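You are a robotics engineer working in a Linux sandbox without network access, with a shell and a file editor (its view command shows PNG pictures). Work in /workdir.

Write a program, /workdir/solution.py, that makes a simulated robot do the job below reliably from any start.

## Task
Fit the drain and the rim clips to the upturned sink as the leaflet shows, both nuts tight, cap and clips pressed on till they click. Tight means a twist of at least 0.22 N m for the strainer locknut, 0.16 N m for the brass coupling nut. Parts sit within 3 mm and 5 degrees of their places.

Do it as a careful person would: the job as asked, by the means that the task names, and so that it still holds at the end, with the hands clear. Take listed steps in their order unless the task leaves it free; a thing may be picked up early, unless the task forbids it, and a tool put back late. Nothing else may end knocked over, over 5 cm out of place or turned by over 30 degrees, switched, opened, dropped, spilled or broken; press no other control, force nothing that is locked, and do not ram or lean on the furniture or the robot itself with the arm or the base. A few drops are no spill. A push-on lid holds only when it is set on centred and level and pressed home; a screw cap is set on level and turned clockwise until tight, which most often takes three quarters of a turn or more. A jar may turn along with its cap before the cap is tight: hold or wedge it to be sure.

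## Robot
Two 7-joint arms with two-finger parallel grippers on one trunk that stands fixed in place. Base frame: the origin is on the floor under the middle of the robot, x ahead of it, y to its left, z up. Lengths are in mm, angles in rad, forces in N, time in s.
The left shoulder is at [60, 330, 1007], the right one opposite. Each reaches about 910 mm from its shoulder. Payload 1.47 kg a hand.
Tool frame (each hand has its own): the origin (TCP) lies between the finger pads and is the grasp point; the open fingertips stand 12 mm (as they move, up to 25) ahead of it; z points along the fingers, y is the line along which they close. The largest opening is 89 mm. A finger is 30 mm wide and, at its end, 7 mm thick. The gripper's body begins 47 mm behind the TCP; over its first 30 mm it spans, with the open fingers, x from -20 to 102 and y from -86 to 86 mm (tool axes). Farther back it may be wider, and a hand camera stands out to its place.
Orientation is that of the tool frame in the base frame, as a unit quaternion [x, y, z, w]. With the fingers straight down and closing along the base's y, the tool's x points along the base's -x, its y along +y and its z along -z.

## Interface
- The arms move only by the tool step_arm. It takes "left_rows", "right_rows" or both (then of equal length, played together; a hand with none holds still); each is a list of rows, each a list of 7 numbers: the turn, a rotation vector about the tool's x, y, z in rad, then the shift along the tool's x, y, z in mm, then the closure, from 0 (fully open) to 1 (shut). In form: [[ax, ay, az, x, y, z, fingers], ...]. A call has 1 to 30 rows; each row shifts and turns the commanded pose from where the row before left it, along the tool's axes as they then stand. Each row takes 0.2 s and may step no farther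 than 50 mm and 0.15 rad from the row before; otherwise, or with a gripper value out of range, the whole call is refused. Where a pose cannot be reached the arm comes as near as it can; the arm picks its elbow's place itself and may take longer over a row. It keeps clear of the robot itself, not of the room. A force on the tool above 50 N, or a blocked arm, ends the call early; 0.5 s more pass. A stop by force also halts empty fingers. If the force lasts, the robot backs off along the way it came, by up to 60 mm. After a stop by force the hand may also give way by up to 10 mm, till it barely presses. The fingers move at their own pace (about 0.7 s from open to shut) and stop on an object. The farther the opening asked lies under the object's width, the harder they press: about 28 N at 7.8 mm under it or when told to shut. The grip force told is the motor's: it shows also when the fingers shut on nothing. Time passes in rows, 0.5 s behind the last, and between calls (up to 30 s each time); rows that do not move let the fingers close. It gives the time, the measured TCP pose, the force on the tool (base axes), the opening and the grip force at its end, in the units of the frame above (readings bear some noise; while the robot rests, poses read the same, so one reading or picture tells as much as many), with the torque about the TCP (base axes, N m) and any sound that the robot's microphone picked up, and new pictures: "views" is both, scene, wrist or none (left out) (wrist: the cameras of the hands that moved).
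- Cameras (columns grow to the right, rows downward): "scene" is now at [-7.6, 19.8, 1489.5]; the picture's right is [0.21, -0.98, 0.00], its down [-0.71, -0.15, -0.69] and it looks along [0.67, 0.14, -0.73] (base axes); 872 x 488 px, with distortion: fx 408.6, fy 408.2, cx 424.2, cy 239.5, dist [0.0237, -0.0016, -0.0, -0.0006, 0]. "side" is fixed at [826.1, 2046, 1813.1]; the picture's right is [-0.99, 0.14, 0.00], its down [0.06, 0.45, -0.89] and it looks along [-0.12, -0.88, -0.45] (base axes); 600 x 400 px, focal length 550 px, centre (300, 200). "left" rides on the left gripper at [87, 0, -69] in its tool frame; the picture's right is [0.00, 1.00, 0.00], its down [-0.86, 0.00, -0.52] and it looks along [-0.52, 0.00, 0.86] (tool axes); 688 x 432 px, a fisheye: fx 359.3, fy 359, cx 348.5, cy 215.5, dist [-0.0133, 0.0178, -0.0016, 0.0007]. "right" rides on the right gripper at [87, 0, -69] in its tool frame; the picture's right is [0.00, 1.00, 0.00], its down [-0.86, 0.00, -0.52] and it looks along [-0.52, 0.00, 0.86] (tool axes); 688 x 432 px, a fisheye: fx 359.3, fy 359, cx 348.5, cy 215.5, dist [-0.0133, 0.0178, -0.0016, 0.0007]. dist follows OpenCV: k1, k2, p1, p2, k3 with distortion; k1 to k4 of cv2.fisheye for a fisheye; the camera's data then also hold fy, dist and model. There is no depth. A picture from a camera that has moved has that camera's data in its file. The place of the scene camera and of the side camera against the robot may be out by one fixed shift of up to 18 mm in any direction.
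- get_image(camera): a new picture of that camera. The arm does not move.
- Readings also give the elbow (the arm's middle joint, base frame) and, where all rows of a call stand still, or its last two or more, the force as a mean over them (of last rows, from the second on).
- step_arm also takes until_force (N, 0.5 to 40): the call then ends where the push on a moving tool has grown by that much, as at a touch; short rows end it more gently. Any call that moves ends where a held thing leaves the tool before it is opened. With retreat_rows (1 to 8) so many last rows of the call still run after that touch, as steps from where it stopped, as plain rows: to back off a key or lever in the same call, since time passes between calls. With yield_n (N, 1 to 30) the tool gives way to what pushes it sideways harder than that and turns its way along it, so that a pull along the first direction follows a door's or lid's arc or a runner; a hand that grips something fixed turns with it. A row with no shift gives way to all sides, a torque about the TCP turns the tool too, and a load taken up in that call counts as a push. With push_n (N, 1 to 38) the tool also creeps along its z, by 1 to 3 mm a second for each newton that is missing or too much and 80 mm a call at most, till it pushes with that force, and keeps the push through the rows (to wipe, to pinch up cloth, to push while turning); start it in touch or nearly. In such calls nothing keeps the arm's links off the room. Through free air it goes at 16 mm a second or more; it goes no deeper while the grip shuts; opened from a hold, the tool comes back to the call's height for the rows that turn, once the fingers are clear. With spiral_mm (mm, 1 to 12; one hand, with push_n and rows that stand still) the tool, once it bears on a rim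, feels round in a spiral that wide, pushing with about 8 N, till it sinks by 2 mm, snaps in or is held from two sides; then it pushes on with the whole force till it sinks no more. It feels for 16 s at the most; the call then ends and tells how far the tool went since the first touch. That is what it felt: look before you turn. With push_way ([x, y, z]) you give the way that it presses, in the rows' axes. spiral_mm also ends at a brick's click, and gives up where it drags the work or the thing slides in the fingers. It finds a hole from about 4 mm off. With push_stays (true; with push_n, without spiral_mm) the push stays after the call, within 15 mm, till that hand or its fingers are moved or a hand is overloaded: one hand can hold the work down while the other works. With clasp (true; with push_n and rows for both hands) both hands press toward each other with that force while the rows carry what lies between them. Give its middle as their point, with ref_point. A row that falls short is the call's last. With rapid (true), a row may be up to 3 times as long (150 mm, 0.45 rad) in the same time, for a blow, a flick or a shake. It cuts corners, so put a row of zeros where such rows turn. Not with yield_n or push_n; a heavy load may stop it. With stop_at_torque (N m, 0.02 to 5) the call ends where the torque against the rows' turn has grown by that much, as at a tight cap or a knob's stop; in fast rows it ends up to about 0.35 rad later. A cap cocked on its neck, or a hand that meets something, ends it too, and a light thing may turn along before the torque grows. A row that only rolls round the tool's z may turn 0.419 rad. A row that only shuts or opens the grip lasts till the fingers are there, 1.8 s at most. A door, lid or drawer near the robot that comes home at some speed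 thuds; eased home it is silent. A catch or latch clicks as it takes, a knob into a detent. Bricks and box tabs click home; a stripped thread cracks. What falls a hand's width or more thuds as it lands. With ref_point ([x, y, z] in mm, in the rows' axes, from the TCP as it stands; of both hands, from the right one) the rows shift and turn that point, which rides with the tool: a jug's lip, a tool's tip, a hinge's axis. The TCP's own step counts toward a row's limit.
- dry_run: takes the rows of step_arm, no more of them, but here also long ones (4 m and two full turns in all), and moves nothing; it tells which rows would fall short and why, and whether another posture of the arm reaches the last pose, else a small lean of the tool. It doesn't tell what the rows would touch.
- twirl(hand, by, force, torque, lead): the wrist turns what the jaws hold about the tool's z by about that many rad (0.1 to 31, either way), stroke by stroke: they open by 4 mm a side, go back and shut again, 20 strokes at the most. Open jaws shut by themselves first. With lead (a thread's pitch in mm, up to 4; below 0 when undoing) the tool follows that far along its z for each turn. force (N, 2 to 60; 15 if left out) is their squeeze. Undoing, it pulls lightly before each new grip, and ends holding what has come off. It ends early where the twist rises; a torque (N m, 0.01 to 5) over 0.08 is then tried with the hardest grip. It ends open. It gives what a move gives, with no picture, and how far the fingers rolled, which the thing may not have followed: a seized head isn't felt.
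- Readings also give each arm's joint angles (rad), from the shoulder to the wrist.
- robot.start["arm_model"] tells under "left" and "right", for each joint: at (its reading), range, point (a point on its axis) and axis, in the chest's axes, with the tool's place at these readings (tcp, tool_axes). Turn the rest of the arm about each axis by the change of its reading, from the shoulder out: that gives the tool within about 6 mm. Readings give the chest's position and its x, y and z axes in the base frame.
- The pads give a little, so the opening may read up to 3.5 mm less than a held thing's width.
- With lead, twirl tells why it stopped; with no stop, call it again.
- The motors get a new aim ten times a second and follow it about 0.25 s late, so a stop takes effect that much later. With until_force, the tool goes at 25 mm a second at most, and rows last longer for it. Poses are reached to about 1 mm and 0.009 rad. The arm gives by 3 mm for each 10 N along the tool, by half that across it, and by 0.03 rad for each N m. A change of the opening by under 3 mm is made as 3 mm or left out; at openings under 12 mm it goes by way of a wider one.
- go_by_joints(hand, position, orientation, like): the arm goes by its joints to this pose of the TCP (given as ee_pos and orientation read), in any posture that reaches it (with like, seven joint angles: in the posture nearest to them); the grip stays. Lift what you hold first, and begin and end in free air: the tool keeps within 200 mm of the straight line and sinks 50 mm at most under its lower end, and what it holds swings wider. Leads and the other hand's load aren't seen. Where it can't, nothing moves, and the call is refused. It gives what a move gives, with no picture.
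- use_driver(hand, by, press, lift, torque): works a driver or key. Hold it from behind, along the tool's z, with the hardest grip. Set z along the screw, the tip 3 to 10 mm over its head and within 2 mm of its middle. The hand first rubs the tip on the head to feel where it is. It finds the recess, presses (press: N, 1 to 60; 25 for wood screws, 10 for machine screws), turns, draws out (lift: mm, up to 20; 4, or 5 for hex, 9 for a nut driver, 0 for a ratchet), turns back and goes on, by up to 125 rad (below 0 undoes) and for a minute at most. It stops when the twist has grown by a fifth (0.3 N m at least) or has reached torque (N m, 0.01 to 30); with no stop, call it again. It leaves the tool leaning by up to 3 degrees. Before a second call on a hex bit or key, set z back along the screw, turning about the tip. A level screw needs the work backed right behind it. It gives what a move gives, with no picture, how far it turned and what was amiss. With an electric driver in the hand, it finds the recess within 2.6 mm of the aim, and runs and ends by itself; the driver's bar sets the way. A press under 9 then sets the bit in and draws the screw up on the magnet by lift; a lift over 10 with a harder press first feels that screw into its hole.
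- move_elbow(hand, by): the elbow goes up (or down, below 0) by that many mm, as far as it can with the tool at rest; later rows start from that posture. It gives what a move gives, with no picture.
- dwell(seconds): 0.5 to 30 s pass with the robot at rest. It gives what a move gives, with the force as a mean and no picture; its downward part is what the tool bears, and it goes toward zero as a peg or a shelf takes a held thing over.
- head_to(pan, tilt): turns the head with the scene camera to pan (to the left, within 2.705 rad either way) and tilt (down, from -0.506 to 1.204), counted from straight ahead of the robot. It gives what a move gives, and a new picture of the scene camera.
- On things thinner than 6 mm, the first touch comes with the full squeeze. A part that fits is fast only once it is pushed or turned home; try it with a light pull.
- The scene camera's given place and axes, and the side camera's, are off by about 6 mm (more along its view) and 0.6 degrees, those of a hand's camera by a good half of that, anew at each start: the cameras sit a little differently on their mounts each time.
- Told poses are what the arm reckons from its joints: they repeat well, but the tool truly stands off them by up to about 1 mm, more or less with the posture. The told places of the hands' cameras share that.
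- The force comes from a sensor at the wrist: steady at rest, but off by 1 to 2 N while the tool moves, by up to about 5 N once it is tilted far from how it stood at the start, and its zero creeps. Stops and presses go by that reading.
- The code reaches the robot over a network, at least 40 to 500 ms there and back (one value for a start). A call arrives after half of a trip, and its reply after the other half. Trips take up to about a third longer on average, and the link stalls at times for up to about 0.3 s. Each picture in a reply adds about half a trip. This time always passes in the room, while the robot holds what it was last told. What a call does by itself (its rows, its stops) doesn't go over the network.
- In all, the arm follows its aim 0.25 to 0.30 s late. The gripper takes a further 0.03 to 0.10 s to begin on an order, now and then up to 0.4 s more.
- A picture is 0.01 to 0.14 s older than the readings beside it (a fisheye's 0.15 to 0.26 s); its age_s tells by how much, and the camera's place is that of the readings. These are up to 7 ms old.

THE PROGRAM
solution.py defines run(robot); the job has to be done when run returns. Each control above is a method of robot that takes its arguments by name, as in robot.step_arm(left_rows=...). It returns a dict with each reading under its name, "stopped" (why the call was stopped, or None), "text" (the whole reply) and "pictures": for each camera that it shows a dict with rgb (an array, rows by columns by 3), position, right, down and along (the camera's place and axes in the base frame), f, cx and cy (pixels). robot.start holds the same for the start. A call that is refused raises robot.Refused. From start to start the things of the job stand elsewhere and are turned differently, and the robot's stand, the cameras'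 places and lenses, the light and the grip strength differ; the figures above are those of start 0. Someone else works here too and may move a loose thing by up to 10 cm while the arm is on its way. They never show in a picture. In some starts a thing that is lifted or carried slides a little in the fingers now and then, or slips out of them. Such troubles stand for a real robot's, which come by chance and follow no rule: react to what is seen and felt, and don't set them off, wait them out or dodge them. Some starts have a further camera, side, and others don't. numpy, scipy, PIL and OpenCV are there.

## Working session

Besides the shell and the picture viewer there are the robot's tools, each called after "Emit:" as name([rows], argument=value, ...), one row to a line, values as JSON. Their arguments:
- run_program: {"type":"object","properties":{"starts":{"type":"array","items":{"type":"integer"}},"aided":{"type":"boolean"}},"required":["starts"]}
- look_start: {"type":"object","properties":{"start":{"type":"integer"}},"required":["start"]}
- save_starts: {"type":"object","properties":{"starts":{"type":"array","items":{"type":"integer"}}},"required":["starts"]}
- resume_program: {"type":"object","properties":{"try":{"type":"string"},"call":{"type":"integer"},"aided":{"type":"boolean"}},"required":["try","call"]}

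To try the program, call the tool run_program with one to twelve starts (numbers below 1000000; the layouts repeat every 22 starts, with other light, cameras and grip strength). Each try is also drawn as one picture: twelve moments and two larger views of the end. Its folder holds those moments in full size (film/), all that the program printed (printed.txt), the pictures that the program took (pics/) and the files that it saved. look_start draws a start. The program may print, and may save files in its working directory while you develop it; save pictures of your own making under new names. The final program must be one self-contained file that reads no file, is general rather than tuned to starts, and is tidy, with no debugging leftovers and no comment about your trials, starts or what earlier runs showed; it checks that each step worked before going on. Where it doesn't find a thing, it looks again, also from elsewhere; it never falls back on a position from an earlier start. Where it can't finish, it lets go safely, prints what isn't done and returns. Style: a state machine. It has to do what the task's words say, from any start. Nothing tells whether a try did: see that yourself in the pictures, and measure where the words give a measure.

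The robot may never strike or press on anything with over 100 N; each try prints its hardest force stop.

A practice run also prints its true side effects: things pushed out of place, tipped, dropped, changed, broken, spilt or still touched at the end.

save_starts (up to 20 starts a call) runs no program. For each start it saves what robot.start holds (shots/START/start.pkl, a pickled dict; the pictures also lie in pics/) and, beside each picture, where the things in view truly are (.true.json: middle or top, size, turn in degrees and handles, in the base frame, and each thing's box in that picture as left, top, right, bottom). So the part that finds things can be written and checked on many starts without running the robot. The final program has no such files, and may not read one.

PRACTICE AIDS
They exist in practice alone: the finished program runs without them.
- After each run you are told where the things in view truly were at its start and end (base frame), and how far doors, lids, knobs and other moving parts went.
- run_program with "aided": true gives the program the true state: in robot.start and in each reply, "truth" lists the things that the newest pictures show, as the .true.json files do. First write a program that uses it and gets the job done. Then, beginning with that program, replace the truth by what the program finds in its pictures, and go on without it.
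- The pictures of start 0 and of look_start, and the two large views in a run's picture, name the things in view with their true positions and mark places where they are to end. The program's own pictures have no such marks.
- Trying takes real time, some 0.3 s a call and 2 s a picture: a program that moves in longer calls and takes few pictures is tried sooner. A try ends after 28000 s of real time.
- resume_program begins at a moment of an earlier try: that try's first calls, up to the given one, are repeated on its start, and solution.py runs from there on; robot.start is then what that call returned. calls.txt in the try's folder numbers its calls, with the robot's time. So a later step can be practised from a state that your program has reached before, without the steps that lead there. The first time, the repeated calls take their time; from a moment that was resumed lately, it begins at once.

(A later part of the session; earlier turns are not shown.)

Emit:
run_program(starts=[1,2,4,5,7,8,9,13,18,27,35,40], aided=true)

```text
start 1: the program ran to its end; ended at 121 s after 60 calls; force stops 0; side effects: none; picture: runs/018_start1/film.png
truly, at the start (base frame, mm): rubber drain gasket middle [590.0, 345.0, 762.0], turned -90.0 degrees; fiber friction ring middle [590.0, 437.0, 761.0], turned -90.0 degrees; flanged tailpiece washer middle [685.0, 437.0, 766.0], turned -90.0 degrees; chrome tailpiece middle [685.0, -85.0, 789.0], turned -90.0 degrees; strainer locknut middle [685.0, 345.0, 766.0], turned -90.0 degrees; brass coupling nut middle [590.0, -177.0, 760.0], turned -90.0 degrees; pipe dust cap middle [590.0, -85.0, 760.0], turned -90.0 degrees; sink rim clip middle [686.0, 512.0, 759.0], turned 148.0 degrees; sink rim clip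 middle [669.0, 540.0, 759.0], turned -41.0 degrees; sink rim clip middle [763.0, -219.0, 759.0], turned -35.0 degrees; sink rim clip middle [762.0, -116.0, 759.0], turned -154.0 degrees
truly, at the end (base frame, mm): rubber drain gasket middle [710.0, 130.0, 854.0], turned -117.0 degrees; fiber friction ring middle [590.0, 437.0, 761.0], turned -90.0 degrees; flanged tailpiece washer middle [685.0, 437.0, 766.0], turned -90.0 degrees; chrome tailpiece middle [685.0, -85.0, 789.0], turned -90.0 degrees; strainer locknut middle [685.0, 345.0, 766.0], turned -90.0 degrees; brass coupling nut middle [590.0, -177.0, 760.0], turned -90.0 degrees; pipe dust cap middle [590.0, -85.0, 760.0], turned -90.0 degrees; sink rim clip middle [686.0, 512.0, 759.0], turned 148.0 degrees; sink rim clip middle [669.0, 540.0, 759.0], turned -41.0 degrees; sink rim clip middle [763.0, -219.0, 759.0], turned -35.0 degrees; sink rim clip middle [762.0, -116.0, 759.0], turned -154.0 degrees; upturned bar sink middle [710.0, 130.0, 824.0], turned -90.0 degrees; sink kit board middle [710.0, 130.0, 750.0], turned -90.0 degrees; sink leaflet middle [1053.0, 249.0, 873.0], turned -87.0 degrees
5 f [-2.1  0.3 -5.9] t [-10.5 -10.4   1. ] gap 52.4
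     R [ 0.3 -0.3] h 117.8 f [-0.7  0.  -7.7] t [-2.5 -1.3  0. ] gap 52.8
     R [ 0.3 -0.2] h 115.1 f [ 1.8  0.1 -7.8] t [-0.9 10.7  0. ] gap 52.8
     R [ 0.6 -0.3] h 110.9 f [-0.7  0.1 -9.3] t [-4.  -2.9  0. ] gap 52.8
     R [ 0.7 -0.1] h 107.0 f [-0.5  0.3 -9.1] t [ 2.5  1.3 -2. ] gap 52.8
     R [0.1 0.3] h 103.9 f [  0.6   0.2 -10.8] t [ 4.7  1.7 -2. ] gap 53.2
     R [-0. -0.] h 104.2 f [ 0.3 -0.3 -0.6] t [-2.4  6.  -2. ] gap 52.1
   press 32 19.9 [ -2.7   0.3 -32.5] [710.  130.  878.5] clicks 0
SUM V 2 rest 0.2 max gap,f,t [53.2 16.4 35.3]
118 inspect
   look 8 l [709.8 130.1 930.1] -16/0/0 q [-0.3  0.2  1.4 -0.1]
   sight True [710.  130.1 752. ] -1.2 [[710.0, 130.0, 824.0]]
   on_place rubber gasket [709.8 130.8 854.2] sl 2 sc 0.81 err [-0.2  0.8  0.2] tilt 0
rubber gasket fitted

                                                                                                                                                                                                                                                                                                                                                                                                                                                                                                                                                                                                                                                                                                                                                                                                                                                                                                                                                                                                                                                                                                                                                                                                                                                                                                                                                                                                                                                                                                                                                            
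END 121.0 left: ['fibre ring', 'locknut', 'flanged washer', 'tailpiece', 'coupling nut', 'cap', 'rim clip', 'rim clip', 'rim clip', 'rim clip']

start 2: the program ran to its end; ended at 100 s after 46 calls; force stops 0; side effects: none; picture: runs/018_start2/film.png
truly, at the start (base frame, mm): rubber drain gasket middle [590.0, 345.0, 762.0], turned -90.0 degrees; fiber friction ring middle [590.0, 437.0, 761.0], turned -90.0 degrees; flanged tailpiece washer middle [685.0, 437.0, 766.0], turned -90.0 degrees; chrome tailpiece middle [770.0, -162.0, 789.0], turned -123.0 degrees; strainer locknut middle [685.0, 345.0, 766.0], turned -90.0 degrees; brass coupling nut middle [590.0, -177.0, 760.0], turned -90.0 degrees; pipe dust cap middle [590.0, -85.0, 760.0], turned -90.0 degrees; sink rim clip middle [762.0, 379.0, 759.0], turned 12.0 degrees; sink rim clip middle [750.0, 426.0, 759.0], turned -44.0 degrees; sink rim clip middle [677.0, -278.0, 759.0], turned -16.0 degrees; sink rim clip middle [703.0, -178.0, 759.0], turned 124.0 degrees; upturned bar sink middle [710.0, 130.0, 824.0], turned -90.0 degrees
truly, at the end (base frame, mm): rubber drain gasket middle [710.0, 130.0, 854.0], turned -100.0 degrees; fiber friction ring middle [590.0, 437.0, 761.0], turned -90.0 degrees; flanged tailpiece washer middle [685.0, 437.0, 766.0], turned -90.0 degrees; chrome tailpiece middle [770.0, -162.0, 789.0], turned -123.0 degrees; strainer locknut middle [685.0, 345.0, 766.0], turned -90.0 degrees; brass coupling nut middle [590.0, -177.0, 760.0], turned -90.0 degrees; pipe dust cap middle [590.0, -85.0, 760.0], turned -90.0 degrees; sink rim clip middle [762.0, 379.0, 759.0], turned 12.0 degrees; sink rim clip middle [750.0, 426.0, 759.0], turned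 -44.0 degrees; sink rim clip middle [677.0, -278.0, 759.0], turned -16.0 degrees; sink rim clip middle [703.0, -178.0, 759.0], turned 124.0 degrees; upturned bar sink middle [710.0, 130.0, 824.0], turned -90.0 degrees; sink kit board middle [710.0, 130.0, 750.0], turned -90.0 degrees; sink leaflet middle [1040.0, 145.0, 873.0], turned -86.0 degrees

     R [0.1 0.5] h 116.9 f [ -0.9  -0.2 -11.6] t [ 0.4 -2.2 -3. ] gap 52.4
     R [-0.2 -0.2] h 112.7 f [ -0.2   0.3 -11.3] t [-1.2 -0.7 -1. ] gap 52.4
     R [-0.4 -0.1] h 108.0 f [  0.9  -0.3 -11.4] t [-0.5  8.5 -1. ] gap 51.9
     R [-1.  -0.2] h 104.0 f [  0.5   0.3 -11.7] t [ 7.9  1.8 -2. ] gap 52.4
   > 94.6  stopped in row 1 (left hand): the held thing left the tool; the commanded pose is now the measured one
     R [-0.7  0.1] h 104.4 f [-0.1  0.2 -0.9] t [ 17.8  -3.4 -11. ] gap 50.4
   press 32 19.7 [ -2.4   0.9 -32.5] [709.4 130.2 878.9] clicks 0
SUM V 3 rest 0.4 max gap,f,t [52.4 17.4 17.8]
96 inspect
   look 6 l [710.1 130.3 930.3] -15/0/0 q [-0.3  0.2  1.4 -0.1]
   sight True [709.9 130.  752. ] 0.2 [[710.0, 130.0, 824.0]]
   on_place rubber gasket [710.2 130.  853.2] sl 3 sc 0.77 err [ 0.2 -0.  -0.8] tilt 0
rubber gasket fitted

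                                                                                                                                                                                                                                                                                                                                                                                                                                                                                                                                                                                                                                                                                                                                                                                                                                                                                                                                                                                                                                                                                                                                                                                                                                                                                                                                                                                                                                                                                                                                                            
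END 99.2 left: ['fibre ring', 'locknut', 'flanged washer', 'tailpiece', 'coupling nut', 'cap', 'rim clip', 'rim clip', 'rim clip', 'rim clip']

start 4: the program ran to its end; ended at 84 s after 46 calls; force stops 0; side effects: none; picture: runs/018_start4/film.png
truly, at the start (base frame, mm): rubber drain gasket middle [590.0, 345.0, 762.0], turned -90.0 degrees; fiber friction ring middle [590.0, 437.0, 761.0], turned -90.0 degrees; flanged tailpiece washer middle [685.0, 437.0, 766.0], turned -90.0 degrees; chrome tailpiece middle [685.0, -85.0, 789.0], turned -90.0 degrees; strainer locknut middle [685.0, 345.0, 766.0], turned -90.0 degrees; brass coupling nut middle [761.0, -160.0, 760.0], turned 178.0 degrees; pipe dust cap middle [590.0, -85.0, 760.0], turned -90.0 degrees; sink rim clip middle [594.0, 570.0, 754.0], turned 90.0 degrees; sink rim clip middle [638.0, 537.0, 759.0], turned 108.0 degrees; sink rim clip middle [662.0, -258.0, 759.0], turned -91.0 degrees; sink rim clip middle [781.0, -101.0, 759.0], turned -54.0 degrees; upturned bar sink middle [710.0, 130.0, 824.0], turned -90.0 degrees; sink kit board middle [710.0, 130.0, 750.0], turned -90.0 degrees
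truly, at the end (base frame, mm): rubber drain gasket middle [711.0, 130.0, 854.0], turned -102.0 degrees; fiber friction ring middle [590.0, 437.0, 761.0], turned -90.0 degrees; flanged tailpiece washer middle [685.0, 437.0, 766.0], turned -90.0 degrees; chrome tailpiece middle [685.0, -85.0, 789.0], turned -90.0 degrees; strainer locknut middle [685.0, 345.0, 766.0], turned -90.0 degrees; brass coupling nut middle [761.0, -160.0, 760.0], turned 178.0 degrees; pipe dust cap middle [590.0, -85.0, 760.0], turned -90.0 degrees; sink rim clip middle [594.0, 570.0, 754.0], turned 90.0 degrees; sink rim clip middle [638.0, 537.0, 759.0], turned 108.0 degrees; sink rim clip middle [662.0, -258.0, 759.0], turned -91.0 degrees; sink rim clip middle [781.0, -101.0, 759.0], turned -54.0 degrees; upturned bar sink middle [710.0, 130.0, 824.0], turned -90.0 degrees; sink kit board middle [710.0, 130.0, 750.0], turned -90.0 degrees; sink leaflet middle [1045.0, 143.0, 873.0], turned -102.0 degrees
4
     R [-0.2 -0.2] h 114.4 f [ -0.3   0.2 -13.6] t [ 4.8 -1.5  1. ] gap 52.4
     R [-0.6 -0.4] h 110.3 f [  0.6  -0.2 -13.3] t [ 1.9 -0.6  0. ] gap 52.4
     R [-0.5 -0.1] h 105.8 f [ -0.3  -0.4 -13.5] t [ 1.3 -2.5 -1. ] gap 52.4
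     R [-0.3 -0.4] h 103.5 f [ -1.9  -0.4 -16.5] t [ 1.4 -5.7 11. ] gap 52.9
   > 80.1  stopped in row 2 (left hand): the held thing left the tool; the commanded pose is now the measured one
     R [-0.4  0.2] h 104.3 f [-0.6  0.2 -2.7] t [ 8.9 -1.7 -1. ] gap 51.2
   press 32 19.6 [ -2.5   1.  -37. ] [709.6 129.8 878.7] clicks 0
SUM V 0 rest 0.3 max gap,f,t [52.9 17.7 12.1]
82 inspect
   look 6 l [709.9 130.5 929.7] -15/0/0 q [-0.3  0.2  1.4 -0.1]
   sight True [710.1 130.  752. ] 0.1 [[710.0, 130.0, 824.0]]
   on_place rubber gasket [710.2 130.4 854.1] sl 1 sc 0.80 err [-0.8  0.4  0.1] tilt 0
rubber gasket fitted

                                                                                                                                                                                                                                                                                                                                                                                                                                                                                                                                                                                                                                                                                                                                                                                                                                                                                                                                                                                                                                                                                                                                                                                                                                                                                                                                                                                                                                                                                                                                                            
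END 84.2 left: ['fibre ring', 'locknut', 'flanged washer', 'tailpiece', 'coupling nut', 'cap', 'rim clip', 'rim clip', 'rim clip', 'rim clip']

start 5: the program ran to its end; ended at 82 s after 47 calls; force stops 0; side effects: none; picture: runs/018_start5/film.png
truly, at the start (base frame, mm): rubber drain gasket middle [590.0, 395.0, 762.0], turned -90.0 degrees; fiber friction ring middle [590.0, 487.0, 761.0], turned -90.0 degrees; flanged tailpiece washer middle [685.0, 487.0, 766.0], turned -90.0 degrees; chrome tailpiece middle [736.0, -38.0, 789.0], turned 36.0 degrees; strainer locknut middle [685.0, 395.0, 766.0], turned -90.0 degrees; brass coupling nut middle [590.0, -127.0, 760.0], turned -90.0 degrees; pipe dust cap middle [590.0, -35.0, 760.0], turned -90.0 degrees; sink rim clip middle [745.0, 505.0, 759.0], turned 23.0 degrees; sink rim clip middle [630.0, 588.0, 759.0], turned 7.0 degrees; sink rim clip middle [627.0, -240.0, 759.0], turned -170.0 degrees; sink rim clip middle [753.0, -93.0, 759.0], turned 128.0 degrees; upturned bar sink middle [710.0, 180.0, 824.0], turned -90.0 degrees; sink kit board middle [710.0, 180.0, 750.0], turned -90.0 degrees
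truly, at the end (base frame, mm): rubber drain gasket middle [710.0, 179.0, 854.0], turned -105.0 degrees; fiber friction ring middle [590.0, 487.0, 761.0], turned -90.0 degrees; flanged tailpiece washer middle [685.0, 487.0, 766.0], turned -90.0 degrees; chrome tailpiece middle [736.0, -38.0, 789.0], turned 36.0 degrees; strainer locknut middle [685.0, 395.0, 766.0], turned -90.0 degrees; brass coupling nut middle [590.0, -127.0, 760.0], turned -90.0 degrees; pipe dust cap middle [590.0, -35.0, 760.0], turned -90.0 degrees; sink rim clip middle [745.0, 505.0, 759.0], turned 23.0 degrees; sink rim clip middle [630.0, 588.0, 759.0], turned 7.0 degrees; sink rim clip middle [627.0, -240.0, 759.0], turned -170.0 degrees; sink rim clip middle [753.0, -93.0, 759.0], turned 128.0 degrees; upturned bar sink middle [710.0, 180.0, 824.0], turned -90.0 degrees; sink kit board middle [710.0, 180.0, 750.0], turned -90.0 degrees; sink leaflet middle [1060.0, 226.0, 873.0], turned -76.0 degrees
 gap 52.0
     R [-0.6 -0.5] h 117.1 f [-0.4  0.2 -6.8] t [-6.1  4.5 -3. ] gap 51.2
     R [-0.7 -0.8] h 116.2 f [ -2.4   0.6 -11.1] t [-2.8 -3.4  0. ] gap 51.2
     R [-1.1 -0.6] h 108.9 f [ 0.3  0.1 -7.4] t [-3.2  3.8  0. ] gap 51.2
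     R [-1.3 -0.4] h 104.7 f [-0.5 -0.3 -8. ] t [ 0.1  5.1 -1. ] gap 51.2
   > 78.3  stopped in row 1 (left hand): the held thing left the tool; the commanded pose is now the measured one
     R [-0.9 -0.3] h 104.8 f [-1.8  1.2 -1.3] t [-0.7  1.2 -1. ] gap 50.3
   press 32 19.9 [ -2.   -0.1 -28. ] [709.7 180.3 879.4] clicks 0
SUM V 3 rest 0.8 max gap,f,t [52.  16.4 19.6]
80 inspect
   look 6 l [711.  179.8 930.3] -15/0/0 q [-0.4  0.3  1.4 -0.2]
   sight True [710.3 179.9 752. ] -0.1 [[710.0, 180.0, 824.0]]
   on_place rubber gasket [709.7 179.5 854.9] sl 2 sc 0.78 err [-0.3  0.5  0.9] tilt 0
rubber gasket fitted

                                                                                                                                                                                                                                                                                                                                                                                                                                                                                                                                                                                                                                                                                                                                                                                                                                                                                                                                                                                                                                                                                                                                                                                                                                                                                                                                                                                                                                                                                                                                                            
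END 81.8 left: ['fibre ring', 'locknut', 'flanged washer', 'tailpiece', 'coupling nut', 'cap', 'rim clip', 'rim clip', 'rim clip', 'rim clip']

start 7: the program ran to its end; ended at 88 s after 49 calls; force stops 0; side effects: none; picture: runs/018_start7/film.png
truly, at the start (base frame, mm): rubber drain gasket middle [590.0, 345.0, 762.0], turned -90.0 degrees; fiber friction ring middle [590.0, 437.0, 761.0], turned -90.0 degrees; flanged tailpiece washer middle [685.0, 437.0, 766.0], turned -90.0 degrees; chrome tailpiece middle [761.0, -115.0, 789.0], turned 142.0 degrees; strainer locknut middle [685.0, 345.0, 766.0], turned -90.0 degrees; brass coupling nut middle [590.0, -177.0, 760.0], turned -90.0 degrees; pipe dust cap middle [590.0, -85.0, 760.0], turned -90.0 degrees; sink rim clip middle [732.0, 426.0, 759.0], turned -159.0 degrees; sink rim clip middle [698.0, 561.0, 759.0], turned 101.0 degrees; sink rim clip middle [751.0, -214.0, 759.0], turned 168.0 degrees; sink rim clip middle [685.0, -177.0, 773.0], turned -90.0 degrees; upturned bar sink middle [710.0, 130.0, 824.0], turned -90.0 degrees
truly, at the end (base frame, mm): rubber drain gasket middle [710.0, 130.0, 854.0], turned -101.0 degrees; fiber friction ring middle [590.0, 437.0, 761.0], turned -90.0 degrees; flanged tailpiece washer middle [685.0, 437.0, 766.0], turned -90.0 degrees; chrome tailpiece middle [761.0, -115.0, 789.0], turned 142.0 degrees; strainer locknut middle [685.0, 345.0, 766.0], turned -90.0 degrees; brass coupling nut middle [590.0, -177.0, 760.0], turned -90.0 degrees; pipe dust cap middle [590.0, -85.0, 760.0], turned -90.0 degrees; sink rim clip middle [733.0, 426.0, 759.0], turned -159.0 degrees; sink rim clip middle [698.0, 561.0, 759.0], turned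 101.0 degrees; sink rim clip middle [751.0, -215.0, 759.0], turned 168.0 degrees; sink rim clip middle [685.0, -177.0, 773.0], turned -90.0 degrees; upturned bar sink middle [710.0, 130.0, 824.0], turned -90.0 degrees; sink kit board middle [710.0, 130.0, 750.0], turned -90.0 degrees; sink leaflet middle [1055.0, 148.0, 873.0], turned -93.0 degrees
-1.5 -0.1] t [ -2.8  -2.3 -10. ] gap 50.4
     R [ 1.  -0.1] h 114.4 f [-5.5 -1.6 -6.7] t [  6.6 -12.5   8. ] gap 50.4
     R [ 0.9 -0.1] h 114.4 f [ -3.4  -1.1 -10.7] t [ 6.6 -9.3 -1. ] gap 50.4
     R [ 0.9 -0.1] h 114.3 f [ -4.7  -1.5 -16.5] t [ 2.4 -9.1 -4. ] gap 50.4
     R [ 1. -0.] h 114.0 f [ -5.7  -0.8 -20.5] t [  6.7 -15.6  -3. ] gap 50.4
     R [0.7 0.3] h 103.2 f [ -0.1  -1.7 -13.4] t [-1.8 -5.7  0. ] gap 50.4
     R [0.8 0.4] h 103.2 f [-0.4 -0.8 -0.4] t [-0.2 -4.1 -1. ] gap 50.4
   press 32 9.4 [ -3.1   0.8 -23.5] [711.5 130.8 877.7] clicks 0
SUM V 1 rest -0.8 max gap,f,t [54.  20.5 56.4]
86 inspect
   look 6 l [710.2 131.5 930.6] -15/0/0 q [-0.3  0.3  1.4 -0.1]
   sight True [710.6 131.1 752. ] 0.0 [[710.0, 130.0, 824.0]]
   on_place rubber gasket [710.1 131.3 852.9] sl 2 sc 0.83 err [ 0.1  1.3 -1.1] tilt 0
rubber gasket fitted

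                                                                                                                                                                                                                                                                                                                                                                                                                                                                                                                                                                                                                                                                                                                                                                                                                                                                                                                                                                                                                                                                                                                                                                                                                                                                                                                                                                                                                                                                                                                                                            
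END 88.4 left: ['fibre ring', 'locknut', 'flanged washer', 'tailpiece', 'coupling nut', 'cap', 'rim clip', 'rim clip', 'rim clip', 'rim clip']

start 8: the program ran to its end; ended at 112 s after 67 calls; force stops 0; side effects: none; picture: runs/018_start8/film.png
truly, at the start (base frame, mm): rubber drain gasket middle [590.0, 295.0, 762.0], turned -90.0 degrees; fiber friction ring middle [590.0, 387.0, 761.0], turned -90.0 degrees; flanged tailpiece washer middle [685.0, 387.0, 766.0], turned -90.0 degrees; chrome tailpiece middle [738.0, -175.0, 789.0], turned -33.0 degrees; strainer locknut middle [685.0, 295.0, 766.0], turned -90.0 degrees; brass coupling nut middle [590.0, -227.0, 760.0], turned -90.0 degrees; pipe dust cap middle [590.0, -135.0, 760.0], turned -90.0 degrees; sink rim clip middle [647.0, 460.0, 759.0], turned -51.0 degrees; sink rim clip middle [704.0, 451.0, 759.0], turned -147.0 degrees; sink rim clip middle [561.0, -337.0, 759.0], turned -4.0 degrees; sink rim clip middle [735.0, -100.0, 759.0], turned 138.0 degrees
truly, at the end (base frame, mm): rubber drain gasket middle [710.0, 79.0, 854.0], turned -138.0 degrees; fiber friction ring middle [590.0, 387.0, 761.0], turned -90.0 degrees; flanged tailpiece washer middle [685.0, 387.0, 766.0], turned -90.0 degrees; chrome tailpiece middle [738.0, -175.0, 789.0], turned -33.0 degrees; strainer locknut middle [685.0, 295.0, 766.0], turned -90.0 degrees; brass coupling nut middle [590.0, -227.0, 760.0], turned -90.0 degrees; pipe dust cap middle [590.0, -135.0, 760.0], turned -90.0 degrees; sink rim clip middle [647.0, 460.0, 759.0], turned -51.0 degrees; sink rim clip middle [704.0, 451.0, 759.0], turned -147.0 degrees; sink rim clip middle [561.0, -337.0, 759.0], turned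 -4.0 degrees; sink rim clip middle [735.0, -100.0, 759.0], turned 138.0 degrees; upturned bar sink middle [710.0, 80.0, 824.0], turned -90.0 degrees; sink kit board middle [710.0, 80.0, 750.0], turned -90.0 degrees; sink leaflet middle [1020.0, 133.0, 873.0], turned -97.0 degrees
4.9 f [-1.9 -0.7 -8.9] t [14.8 -8.9 -2. ] gap 52.5
     R [ 1.6 -2. ] h 124.7 f [ -0.8  -0.7 -12.8] t [26.1 -4.7  0. ] gap 53.1
     R [ 0.9 -1.1] h 120.7 f [ -2.3  -0.8 -14.1] t [-5.9 -4.2 -4. ] gap 52.8
     R [ 0.2 -1. ] h 111.8 f [ 0.2 -0.6 -7.8] t [7.5 5.7 1. ] gap 52.8
     R [ 0.8 -0.9] h 107.3 f [-0.2 -0.2 -8.5] t [6.2 5.1 1. ] gap 52.5
     R [ 0.6 -0.9] h 103.0 f [-3.2  0.1 -9.2] t [11.6 -3.4  0. ] gap 52.5
     R [ 0.7 -0.4] h 103.2 f [-0.6  1.1 -1.1] t [ 6.5  2.9 -2. ] gap 51.6
   press 32 21.1 [ -1.7   0.5 -32.5] [711.2  79.6 877.5] clicks 0
SUM V 0 rest -0.8 max gap,f,t [53.1 16.1 42.9]
110 inspect
   look 9 l [710.2  80.2 930.2] -20/0/0 q [-0.3  0.2  1.5 -0.1]
   sight True [710.8  79.4 752. ] -0.1 [[710.0, 80.0, 824.0]]
   on_place rubber gasket [710.4  79.2 853.5] sl 2 sc 0.74 err [ 0.4  0.2 -0.5] tilt 0
rubber gasket fitted

                                                                                                                                                                                                                                                                                                                                                                                                                                                                                                                                                                                                                                                                                                                                                                                                                                                                                                                                                                                                                                                                                                                                                                                                                                                                                                               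                                                                                                                                                                                                                                             
END 111.7 left: ['fibre ring', 'locknut', 'flanged washer', 'tailpiece', 'coupling nut', 'cap', 'rim clip', 'rim clip', 'rim clip', 'rim clip']

start 9: the program ran to its end; ended at 127 s after 63 calls; force stops 0; side effects: none; picture: runs/018_start9/film.png
truly, at the start (base frame, mm): rubber drain gasket middle [590.0, 295.0, 762.0], turned -90.0 degrees; fiber friction ring middle [590.0, 387.0, 761.0], turned -90.0 degrees; flanged tailpiece washer middle [685.0, 387.0, 766.0], turned -90.0 degrees; chrome tailpiece middle [739.0, -176.0, 789.0], turned -30.0 degrees; strainer locknut middle [685.0, 295.0, 766.0], turned -90.0 degrees; brass coupling nut middle [590.0, -227.0, 760.0], turned -90.0 degrees; pipe dust cap middle [590.0, -135.0, 760.0], turned -90.0 degrees; sink rim clip middle [786.0, 385.0, 759.0], turned -11.0 degrees; sink rim clip middle [757.0, 253.0, 759.0], turned -43.0 degrees; sink rim clip middle [633.0, -300.0, 759.0], turned -88.0 degrees; sink rim clip middle [685.0, -227.0, 773.0], turned -90.0 degrees
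truly, at the end (base frame, mm): rubber drain gasket middle [711.0, 80.0, 854.0], turned -70.0 degrees; fiber friction ring middle [590.0, 387.0, 761.0], turned -90.0 degrees; flanged tailpiece washer middle [685.0, 387.0, 766.0], turned -90.0 degrees; chrome tailpiece middle [739.0, -176.0, 789.0], turned -30.0 degrees; strainer locknut middle [685.0, 295.0, 766.0], turned -90.0 degrees; brass coupling nut middle [590.0, -227.0, 760.0], turned -90.0 degrees; pipe dust cap middle [590.0, -135.0, 760.0], turned -90.0 degrees; sink rim clip middle [786.0, 385.0, 759.0], turned -11.0 degrees; sink rim clip middle [757.0, 252.0, 759.0], turned -43.0 degrees; sink rim clip middle [633.0, -300.0, 759.0], turned -88.0 degrees; sink rim clip middle [685.0, -227.0, 773.0], turned -90.0 degrees; upturned bar sink middle [710.0, 80.0, 824.0], turned -90.0 degrees; sink kit board middle [710.0, 80.0, 750.0], turned -90.0 degrees; sink leaflet middle [1059.0, 62.0, 873.0], turned -83.0 degrees
5
     R [-0.3  0.2] h 113.9 f [ 0.4 -1.8 -8.7] t [ 7.2  4.7 -1. ] gap 53.1
     R [-0.7 -0.3] h 111.3 f [  0.2  -0.2 -10.6] t [-5.8  4.4  5. ] gap 52.5
     R [-0.6 -0.6] h 107.0 f [ -0.3  -0.1 -10.7] t [-1.1  2.6  1. ] gap 52.7
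     R [-0.2 -0.1] h 104.2 f [  0.3  -0.  -12.1] t [-2.1  2.9 -1. ] gap 52.7
   > 119.6  stopped in row 1 (left hand): the held thing left the tool; the commanded pose is now the measured one
     R [-0.4 -1.3] h 104.4 f [ 0.3  0.1 -1.2] t [-2.3  5.2  0. ] gap 51.7
   press 32 19.6 [ -1.3   1.4 -32.5] [709.   79.6 878.7] clicks 0
SUM V 2 rest 0.4 max gap,f,t [53.1 19.1 38.8]
121 inspect
   look 6 l [710.1  79.5 930.4] -20/0/0 q [-0.2  0.1  1.5 -0. ]
   sight True [710.1  79.7 752. ] -0.0 [[710.0, 80.0, 824.0]]
   on_place rubber gasket [710.7  80.3 854.8] sl 2 sc 0.75 err [-0.3  0.3  0.8] tilt 0
rubber gasket fitted

                                                                                                                                                                                                                                                                                                                                                                                                                                                                                                                                                                                                                                                                                                                                                                                                                                                                                                                                                                                                                                                                                                                                                                                                                                                                                                                                                                                                                                                                                                                                                            
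END 126.2 left: ['fibre ring', 'locknut', 'flanged washer', 'tailpiece', 'coupling nut', 'cap', 'rim clip', 'rim clip', 'rim clip', 'rim clip']

start 13: the program ran to its end; ended at 102 s after 47 calls; force stops 0; side effects: none; picture: runs/018_start13/film.png
truly, at the start (base frame, mm): rubber drain gasket middle [590.0, 295.0, 762.0], turned -90.0 degrees; fiber friction ring middle [590.0, 387.0, 761.0], turned -90.0 degrees; flanged tailpiece washer middle [685.0, 387.0, 766.0], turned -90.0 degrees; chrome tailpiece middle [762.0, -241.0, 789.0], turned -33.0 degrees; strainer locknut middle [685.0, 295.0, 766.0], turned -90.0 degrees; brass coupling nut middle [590.0, -227.0, 760.0], turned -90.0 degrees; pipe dust cap middle [590.0, -135.0, 760.0], turned -90.0 degrees; sink rim clip middle [768.0, 356.0, 759.0], turned 157.0 degrees; sink rim clip middle [768.0, 282.0, 759.0], turned -10.0 degrees; sink rim clip middle [659.0, -313.0, 759.0], turned -5.0 degrees; sink rim clip middle [751.0, -137.0, 759.0], turned -47.0 degrees; upturned bar sink middle [710.0, 80.0, 824.0], turned -90.0 degrees
truly, at the end (base frame, mm): rubber drain gasket middle [711.0, 80.0, 854.0], turned -69.0 degrees; fiber friction ring middle [590.0, 387.0, 761.0], turned -90.0 degrees; flanged tailpiece washer middle [685.0, 387.0, 766.0], turned -90.0 degrees; chrome tailpiece middle [762.0, -241.0, 789.0], turned -33.0 degrees; strainer locknut middle [685.0, 295.0, 766.0], turned -90.0 degrees; brass coupling nut middle [590.0, -227.0, 760.0], turned -90.0 degrees; pipe dust cap middle [590.0, -135.0, 760.0], turned -90.0 degrees; sink rim clip middle [768.0, 356.0, 759.0], turned 157.0 degrees; sink rim clip middle [768.0, 282.0, 759.0], turned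 -10.0 degrees; sink rim clip middle [659.0, -313.0, 759.0], turned -5.0 degrees; sink rim clip middle [751.0, -137.0, 759.0], turned -47.0 degrees; upturned bar sink middle [710.0, 80.0, 824.0], turned -90.0 degrees; sink kit board middle [710.0, 80.0, 750.0], turned -90.0 degrees; sink leaflet middle [1061.0, 87.0, 873.0], turned -73.0 degrees
5 -0.4] h 122.0 f [-3.5 -0.  -8.3] t [ 5.1 -6.2 -2. ] gap 52.8
     R [-0.3  0.1] h 120.2 f [ -1.9   0.1 -10.4] t [ 4.7 -7.2 -2. ] gap 53.2
     R [-0.4  0. ] h 115.0 f [-0.6  0.1 -9.7] t [5.4 0.1 1. ] gap 53.2
     R [-0.3 -0.4] h 110.2 f [-0.2  0.3 -9. ] t [-1.4  4.8  0. ] gap 52.8
     R [0.1 0. ] h 106.6 f [-0.1  0.3 -9.6] t [0.9 5.  1. ] gap 52.8
     R [-0. -0.] h 103.7 f [ -1.6   0.3 -11.4] t [2.4 3.4 0. ] gap 53.2
     R [-0.1 -0.1] h 103.9 f [-0.1 -0.4 -1.6] t [-0.1 -3.2  2. ] gap 52.0
   press 32 20.0 [ -1.6   1.2 -32.5] [710.9  80.5 878.2] clicks 0
SUM V 2 rest -0.1 max gap,f,t [54.4 13.4 14.5]
98 inspect
   look 6 l [710.7  80.1 930.4] -20/0/0 q [-0.3  0.3  1.5 -0.1]
   sight True [711.3  80.6 752. ] 0.1 [[710.0, 80.0, 824.0]]
   on_place rubber gasket [712.1  81.  855.1] sl 1 sc 0.78 err [1.1 1.  1.1] tilt 0
rubber gasket fitted

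                                                                                                                                                                                                                                                                                                                                                                                                                                                                                                                                                                                                                                                                                                                                                                                                                                                                                                                                                                                                                                                                                                                                                                                                                                                                                                                                                                                                                                                                                                                                                            
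END 101.6 left: ['fibre ring', 'locknut', 'flanged washer', 'tailpiece', 'coupling nut', 'cap', 'rim clip', 'rim clip', 'rim clip', 'rim clip']

start 18: the program ran to its end; ended at 87 s after 48 calls; force stops 0; side effects: none; picture: runs/018_start18/film.png
truly, at the start (base frame, mm): rubber drain gasket middle [590.0, 345.0, 762.0], turned -90.0 degrees; fiber friction ring middle [590.0, 437.0, 761.0], turned -90.0 degrees; flanged tailpiece washer middle [685.0, 437.0, 766.0], turned -90.0 degrees; chrome tailpiece middle [719.0, -65.0, 789.0], turned -162.0 degrees; strainer locknut middle [685.0, 345.0, 766.0], turned -90.0 degrees; brass coupling nut middle [590.0, -177.0, 760.0], turned -90.0 degrees; pipe dust cap middle [782.0, -60.0, 760.0], turned -178.0 degrees; sink rim clip middle [693.0, 554.0, 759.0], turned 129.0 degrees; sink rim clip middle [627.0, 576.0, 752.0], turned 90.0 degrees; sink rim clip middle [534.0, -211.0, 752.0], turned -173.0 degrees; sink rim clip middle [731.0, -156.0, 759.0], turned -41.0 degrees
truly, at the end (base frame, mm): rubber drain gasket middle [710.0, 129.0, 854.0], turned -98.0 degrees; fiber friction ring middle [590.0, 437.0, 761.0], turned -90.0 degrees; flanged tailpiece washer middle [685.0, 437.0, 766.0], turned -90.0 degrees; chrome tailpiece middle [719.0, -65.0, 789.0], turned -162.0 degrees; strainer locknut middle [685.0, 345.0, 766.0], turned -90.0 degrees; brass coupling nut middle [590.0, -177.0, 760.0], turned -90.0 degrees; pipe dust cap middle [782.0, -60.0, 760.0], turned -178.0 degrees; sink rim clip middle [693.0, 554.0, 759.0], turned 129.0 degrees; sink rim clip middle [627.0, 577.0, 752.0], turned 90.0 degrees; sink rim clip middle [535.0, -211.0, 752.0], turned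 -173.0 degrees; sink rim clip middle [731.0, -156.0, 759.0], turned -41.0 degrees; upturned bar sink middle [710.0, 130.0, 824.0], turned -90.0 degrees; sink kit board middle [710.0, 130.0, 750.0], turned -90.0 degrees; sink leaflet middle [1061.0, 120.0, 873.0], turned -108.0 degrees
  R [ 0.9 -1.7] h 125.6 f [ -3.3  -3.3 -25.6] t [ 17.6 -37.9   1. ] gap 55.2
     R [ 0.5 -2.2] h 124.9 f [ -1.3  -4.1 -28.6] t [ 39.3 -28.8   0. ] gap 56.5
     R [-1.   0.7] h 106.5 f [  3.2  -2.5 -11.9] t [11.3  2.8  5. ] gap 52.1
     R [-0.3 -0. ] h 104.5 f [ -3.8  -2.1 -16.6] t [17.2 -5.3  3. ] gap 53.1
   > 82.7  stopped in row 2 (left hand): the held thing left the tool; the commanded pose is now the measured one
     R [0.9 0.5] h 105.5 f [-0.2  0.1 -0.7] t [ 3.6 -5.3  0. ] gap 51.7
   press 32 24.1 [ -3.8  -0.6 -40.6] [710.1 129.5 879.8] clicks 0
SUM V 0 rest 1.5 max gap,f,t [56.5 28.6 39.3]
84 inspect
   look 6 l [709.  129.9 930. ] -15/0/0 q [-0.2  0.2  1.4 -0. ]
   sight True [709.6 129.8 752. ] -0.0 [[710.0, 130.0, 824.0]]
   on_place rubber gasket [709.5 129.4 855.8] sl 1 sc 0.82 err [-0.5  0.4  1.8] tilt 0
rubber gasket fitted

                                                                                                                                                                                                                                                                                                                                                                                                                                                                                                                                                                                                                                                                                                                                                                                                                                                                                                                                                                                                                                                                                                                                                                                                                                                                                                         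                                                                                                                                                                                                                                                   
END 86.8 left: ['fibre ring', 'locknut', 'flanged washer', 'tailpiece', 'coupling nut', 'cap', 'rim clip', 'rim clip', 'rim clip', 'rim clip']

start 27: the program ran to its end; ended at 89 s after 46 calls; force stops 0; side effects: none; picture: runs/018_start27/film.png
truly, at the start (base frame, mm): rubber drain gasket middle [590.0, 395.0, 762.0], turned -90.0 degrees; fiber friction ring middle [590.0, 487.0, 761.0], turned -90.0 degrees; flanged tailpiece washer middle [685.0, 487.0, 766.0], turned -90.0 degrees; chrome tailpiece middle [736.0, -38.0, 789.0], turned 36.0 degrees; strainer locknut middle [685.0, 395.0, 766.0], turned -90.0 degrees; brass coupling nut middle [590.0, -127.0, 760.0], turned -90.0 degrees; pipe dust cap middle [590.0, -35.0, 760.0], turned -90.0 degrees; sink rim clip middle [745.0, 505.0, 759.0], turned 23.0 degrees; sink rim clip middle [630.0, 588.0, 759.0], turned 7.0 degrees; sink rim clip middle [627.0, -240.0, 759.0], turned -170.0 degrees; sink rim clip middle [753.0, -93.0, 759.0], turned 128.0 degrees; upturned bar sink middle [710.0, 180.0, 824.0], turned -90.0 degrees
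truly, at the end (base frame, mm): rubber drain gasket middle [710.0, 179.0, 854.0], turned -105.0 degrees; fiber friction ring middle [590.0, 487.0, 761.0], turned -90.0 degrees; flanged tailpiece washer middle [685.0, 487.0, 766.0], turned -90.0 degrees; chrome tailpiece middle [736.0, -38.0, 789.0], turned 36.0 degrees; strainer locknut middle [685.0, 395.0, 766.0], turned -90.0 degrees; brass coupling nut middle [590.0, -127.0, 760.0], turned -90.0 degrees; pipe dust cap middle [590.0, -35.0, 760.0], turned -90.0 degrees; sink rim clip middle [745.0, 505.0, 759.0], turned 23.0 degrees; sink rim clip middle [630.0, 588.0, 759.0], turned 7.0 degrees; sink rim clip middle [627.0, -240.0, 759.0], turned -170.0 degrees; sink rim clip middle [753.0, -93.0, 759.0], turned 128.0 degrees; upturned bar sink middle [710.0, 180.0, 824.0], turned -90.0 degrees; sink kit board middle [710.0, 180.0, 750.0], turned -90.0 degrees; sink leaflet middle [1060.0, 226.0, 873.0], turned -76.0 degrees
 52.0
     R [-0.   0.4] h 116.7 f [  0.4  -0.9 -11.3] t [-2.3 -5.6  1. ] gap 52.0
     R [-0.5  0.3] h 112.5 f [  0.4  -0.3 -11.1] t [-2.4 -1.5  0. ] gap 52.0
     R [-0.6  0.2] h 108.2 f [  0.5  -0.2 -11.1] t [-1.9 -3.7  0. ] gap 52.0
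     R [-0.  0.] h 104.3 f [ -0.3  -0.  -12.7] t [4.1 0.1 1. ] gap 52.5
   > 84.7  stopped in row 1 (left hand): the held thing left the tool; the commanded pose is now the measured one
     R [-1.   0.5] h 104.4 f [-0.1 -0.1 -0.6] t [ 2.7 -1.6  0. ] gap 51.2
   press 32 19.2 [ -2.2  -0.2 -32.5] [709.8 179.6 878.8] clicks 0
SUM V 3 rest 0.4 max gap,f,t [52.5 16.3 27.6]
86 inspect
   look 6 l [710.4 179.8 930.5] -15/0/0 q [-0.5  0.3  1.4 -0.2]
   sight True [710.7 179.9 752. ] -0.1 [[710.0, 180.0, 824.0]]
   on_place rubber gasket [709.4 179.2 855.3] sl 0 sc 0.78 err [-0.6  0.2  1.3] tilt 0
rubber gasket fitted

                                                                                                                                                                                                                                                                                                                                                                                                                                                                                                                                                                                                                                                                                                                                                                                                                                                                                                                                                                                                                                                                                                                                                                                                                                                                                                                                                                                                                                                                                                                                                            
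END 89.1 left: ['fibre ring', 'locknut', 'flanged washer', 'tailpiece', 'coupling nut', 'cap', 'rim clip', 'rim clip', 'rim clip', 'rim clip']

start 35: the program ran to its end; ended at 93 s after 51 calls; force stops 0; side effects: none; picture: runs/018_start35/film.png
truly, at the start (base frame, mm): rubber drain gasket middle [590.0, 295.0, 762.0], turned -90.0 degrees; fiber friction ring middle [590.0, 387.0, 761.0], turned -90.0 degrees; flanged tailpiece washer middle [685.0, 387.0, 766.0], turned -90.0 degrees; chrome tailpiece middle [762.0, -241.0, 789.0], turned -33.0 degrees; strainer locknut middle [685.0, 295.0, 766.0], turned -90.0 degrees; brass coupling nut middle [590.0, -227.0, 760.0], turned -90.0 degrees; pipe dust cap middle [590.0, -135.0, 760.0], turned -90.0 degrees; sink rim clip middle [768.0, 356.0, 759.0], turned 157.0 degrees; sink rim clip middle [768.0, 282.0, 759.0], turned -10.0 degrees; sink rim clip middle [659.0, -313.0, 759.0], turned -5.0 degrees; sink rim clip middle [751.0, -137.0, 759.0], turned -47.0 degrees
truly, at the end (base frame, mm): rubber drain gasket middle [710.0, 81.0, 854.0], turned -70.0 degrees; fiber friction ring middle [590.0, 387.0, 761.0], turned -90.0 degrees; flanged tailpiece washer middle [685.0, 387.0, 766.0], turned -90.0 degrees; chrome tailpiece middle [762.0, -241.0, 789.0], turned -33.0 degrees; strainer locknut middle [685.0, 295.0, 766.0], turned -90.0 degrees; brass coupling nut middle [590.0, -227.0, 760.0], turned -90.0 degrees; pipe dust cap middle [590.0, -135.0, 760.0], turned -90.0 degrees; sink rim clip middle [768.0, 356.0, 759.0], turned 157.0 degrees; sink rim clip middle [768.0, 281.0, 759.0], turned -10.0 degrees; sink rim clip middle [659.0, -313.0, 759.0], turned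 -5.0 degrees; sink rim clip middle [751.0, -137.0, 759.0], turned -47.0 degrees; upturned bar sink middle [710.0, 80.0, 824.0], turned -90.0 degrees; sink kit board middle [710.0, 80.0, 750.0], turned -90.0 degrees; sink leaflet middle [1061.0, 87.0, 873.0], turned -73.0 degrees
 -12.9] t [ 0.6 -6.7  2. ] gap 50.8
     R [0.4 0.2] h 118.5 f [ -3.6  -0.1 -16.9] t [-4.  -4.9 -2. ] gap 50.8
     R [0.3 0.1] h 118.5 f [ -4.7  -0.6 -21.5] t [ -2.4 -11.9  -2. ] gap 50.8
     R [0.2 0.2] h 118.4 f [ -3.8  -0.8 -26. ] t [-1.9 -7.8 21. ] gap 50.8
     R [ 0.6 -0.2] h 117.7 f [ -3.5  -0.8 -29.6] t [ 3.1 -8.7  9. ] gap 50.8
     R [-0.9  0. ] h 103.9 f [  0.1  -1.6 -19.4] t [-39.7  11.   -2. ] gap 50.8
     R [-0.9  0. ] h 104.0 f [-4.2 -0.7 -2.7] t [-15.6   3.9 -22. ] gap 50.8
   press 32 13.6 [ -4.7   2.  -32.5] [709.4  79.8 878.5] clicks 0
SUM V 1 rest 0.0 max gap,f,t [53.2 29.6 39.7]
90 inspect
   look 6 l [710.2  80.1 930.2] -20/0/0 q [-0.2  0.2  1.5 -0. ]
   sight True [710.   79.7 752. ] -0.0 [[710.0, 80.0, 824.0]]
   on_place rubber gasket [709.8  80.4 852.8] sl 2 sc 0.81 err [-0.2 -0.6 -1.2] tilt 0
rubber gasket fitted

                                                                                                                                                                                                                                                                                                                                                                                                                                                                                                                                                                                                                                                                                                                                                                                                                                                                                                                                                                                                                                                                                                                                                                                                                                                                                                               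                                                                                                                                                                                                                                             
END 93.0 left: ['fibre ring', 'locknut', 'flanged washer', 'tailpiece', 'coupling nut', 'cap', 'rim clip', 'rim clip', 'rim clip', 'rim clip']

start 40: the program ran to its end; ended at 98 s after 46 calls; force stops 0; side effects: none; picture: runs/018_start40/film.png
truly, at the start (base frame, mm): rubber drain gasket middle [590.0, 345.0, 762.0], turned -90.0 degrees; fiber friction ring middle [590.0, 437.0, 761.0], turned -90.0 degrees; flanged tailpiece washer middle [685.0, 437.0, 766.0], turned -90.0 degrees; chrome tailpiece middle [719.0, -65.0, 789.0], turned -162.0 degrees; strainer locknut middle [685.0, 345.0, 766.0], turned -90.0 degrees; brass coupling nut middle [590.0, -177.0, 760.0], turned -90.0 degrees; pipe dust cap middle [782.0, -60.0, 760.0], turned -178.0 degrees; sink rim clip middle [693.0, 554.0, 759.0], turned 129.0 degrees; sink rim clip middle [627.0, 577.0, 752.0], turned 90.0 degrees; sink rim clip middle [535.0, -211.0, 752.0], turned -173.0 degrees; sink rim clip middle [731.0, -155.0, 759.0], turned -41.0 degrees; upturned bar sink middle [710.0, 130.0, 824.0], turned -90.0 degrees; sink kit board middle [710.0, 130.0, 750.0], turned -90.0 degrees
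truly, at the end (base frame, mm): rubber drain gasket middle [711.0, 130.0, 854.0], turned -102.0 degrees; fiber friction ring middle [590.0, 437.0, 761.0], turned -90.0 degrees; flanged tailpiece washer middle [685.0, 437.0, 766.0], turned -90.0 degrees; chrome tailpiece middle [719.0, -65.0, 789.0], turned -162.0 degrees; strainer locknut middle [685.0, 345.0, 766.0], turned -90.0 degrees; brass coupling nut middle [590.0, -177.0, 760.0], turned -90.0 degrees; pipe dust cap middle [782.0, -60.0, 760.0], turned -178.0 degrees; sink rim clip middle [693.0, 554.0, 759.0], turned 129.0 degrees; sink rim clip middle [627.0, 577.0, 752.0], turned 90.0 degrees; sink rim clip middle [535.0, -211.0, 752.0], turned -173.0 degrees; sink rim clip middle [731.0, -155.0, 759.0], turned -41.0 degrees; upturned bar sink middle [710.0, 130.0, 824.0], turned -90.0 degrees; sink kit board middle [710.0, 130.0, 750.0], turned -90.0 degrees; sink leaflet middle [1061.0, 120.0, 873.0], turned -108.0 degrees
   R [-1.3 -0.1] h 113.9 f [ -0.1  -0.2 -10.5] t [ 2.4 -6.   0. ] gap 51.6
     R [-0.4 -0.2] h 110.0 f [ -1.4  -0.1 -12.1] t [  0.6 -11.7   4. ] gap 51.6
     R [-0.1  0. ] h 106.4 f [ -1.2   0.3 -12.4] t [  5.4 -13.2   1. ] gap 51.6
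     R [-0.5  0.3] h 103.6 f [ -3.2  -0.4 -14.1] t [ 4.9 -4.6  1. ] gap 52.0
   > 93.0  stopped in row 2 (left hand): the held thing left the tool; the commanded pose is now the measured one
     R [-0.4 -0.2] h 103.9 f [ 0.4 -0.1 -0.9] t [3.5 1.  1. ] gap 50.8
   press 32 21.7 [ -2.6   0.5 -37. ] [709.6 130.2 878.4] clicks 0
SUM V 0 rest -0.1 max gap,f,t [53.2 17.6  5.7]
95 inspect
   look 6 l [709.9 129.8 930.1] -15/0/0 q [-0.3  0.2  1.4 -0.1]
   sight True [710.1 129.7 752. ] 0.0 [[710.0, 130.0, 824.0]]
   on_place rubber gasket [710.2 129.8 854.3] sl 1 sc 0.78 err [-0.8 -0.2  0.3] tilt 0
rubber gasket fitted

                                                                                                                                                                                                                                                                                                                                                                                                                                                                                                                                                                                                                                                                                                                                                                                                                                                                                                                                                                                                                                                                                                                                                                                                                                                                                                                                                                                                                                                                                                                                                            
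END 97.3 left: ['fibre ring', 'locknut', 'flanged washer', 'tailpiece', 'coupling nut', 'cap', 'rim clip', 'rim clip', 'rim clip', 'rim clip']
```

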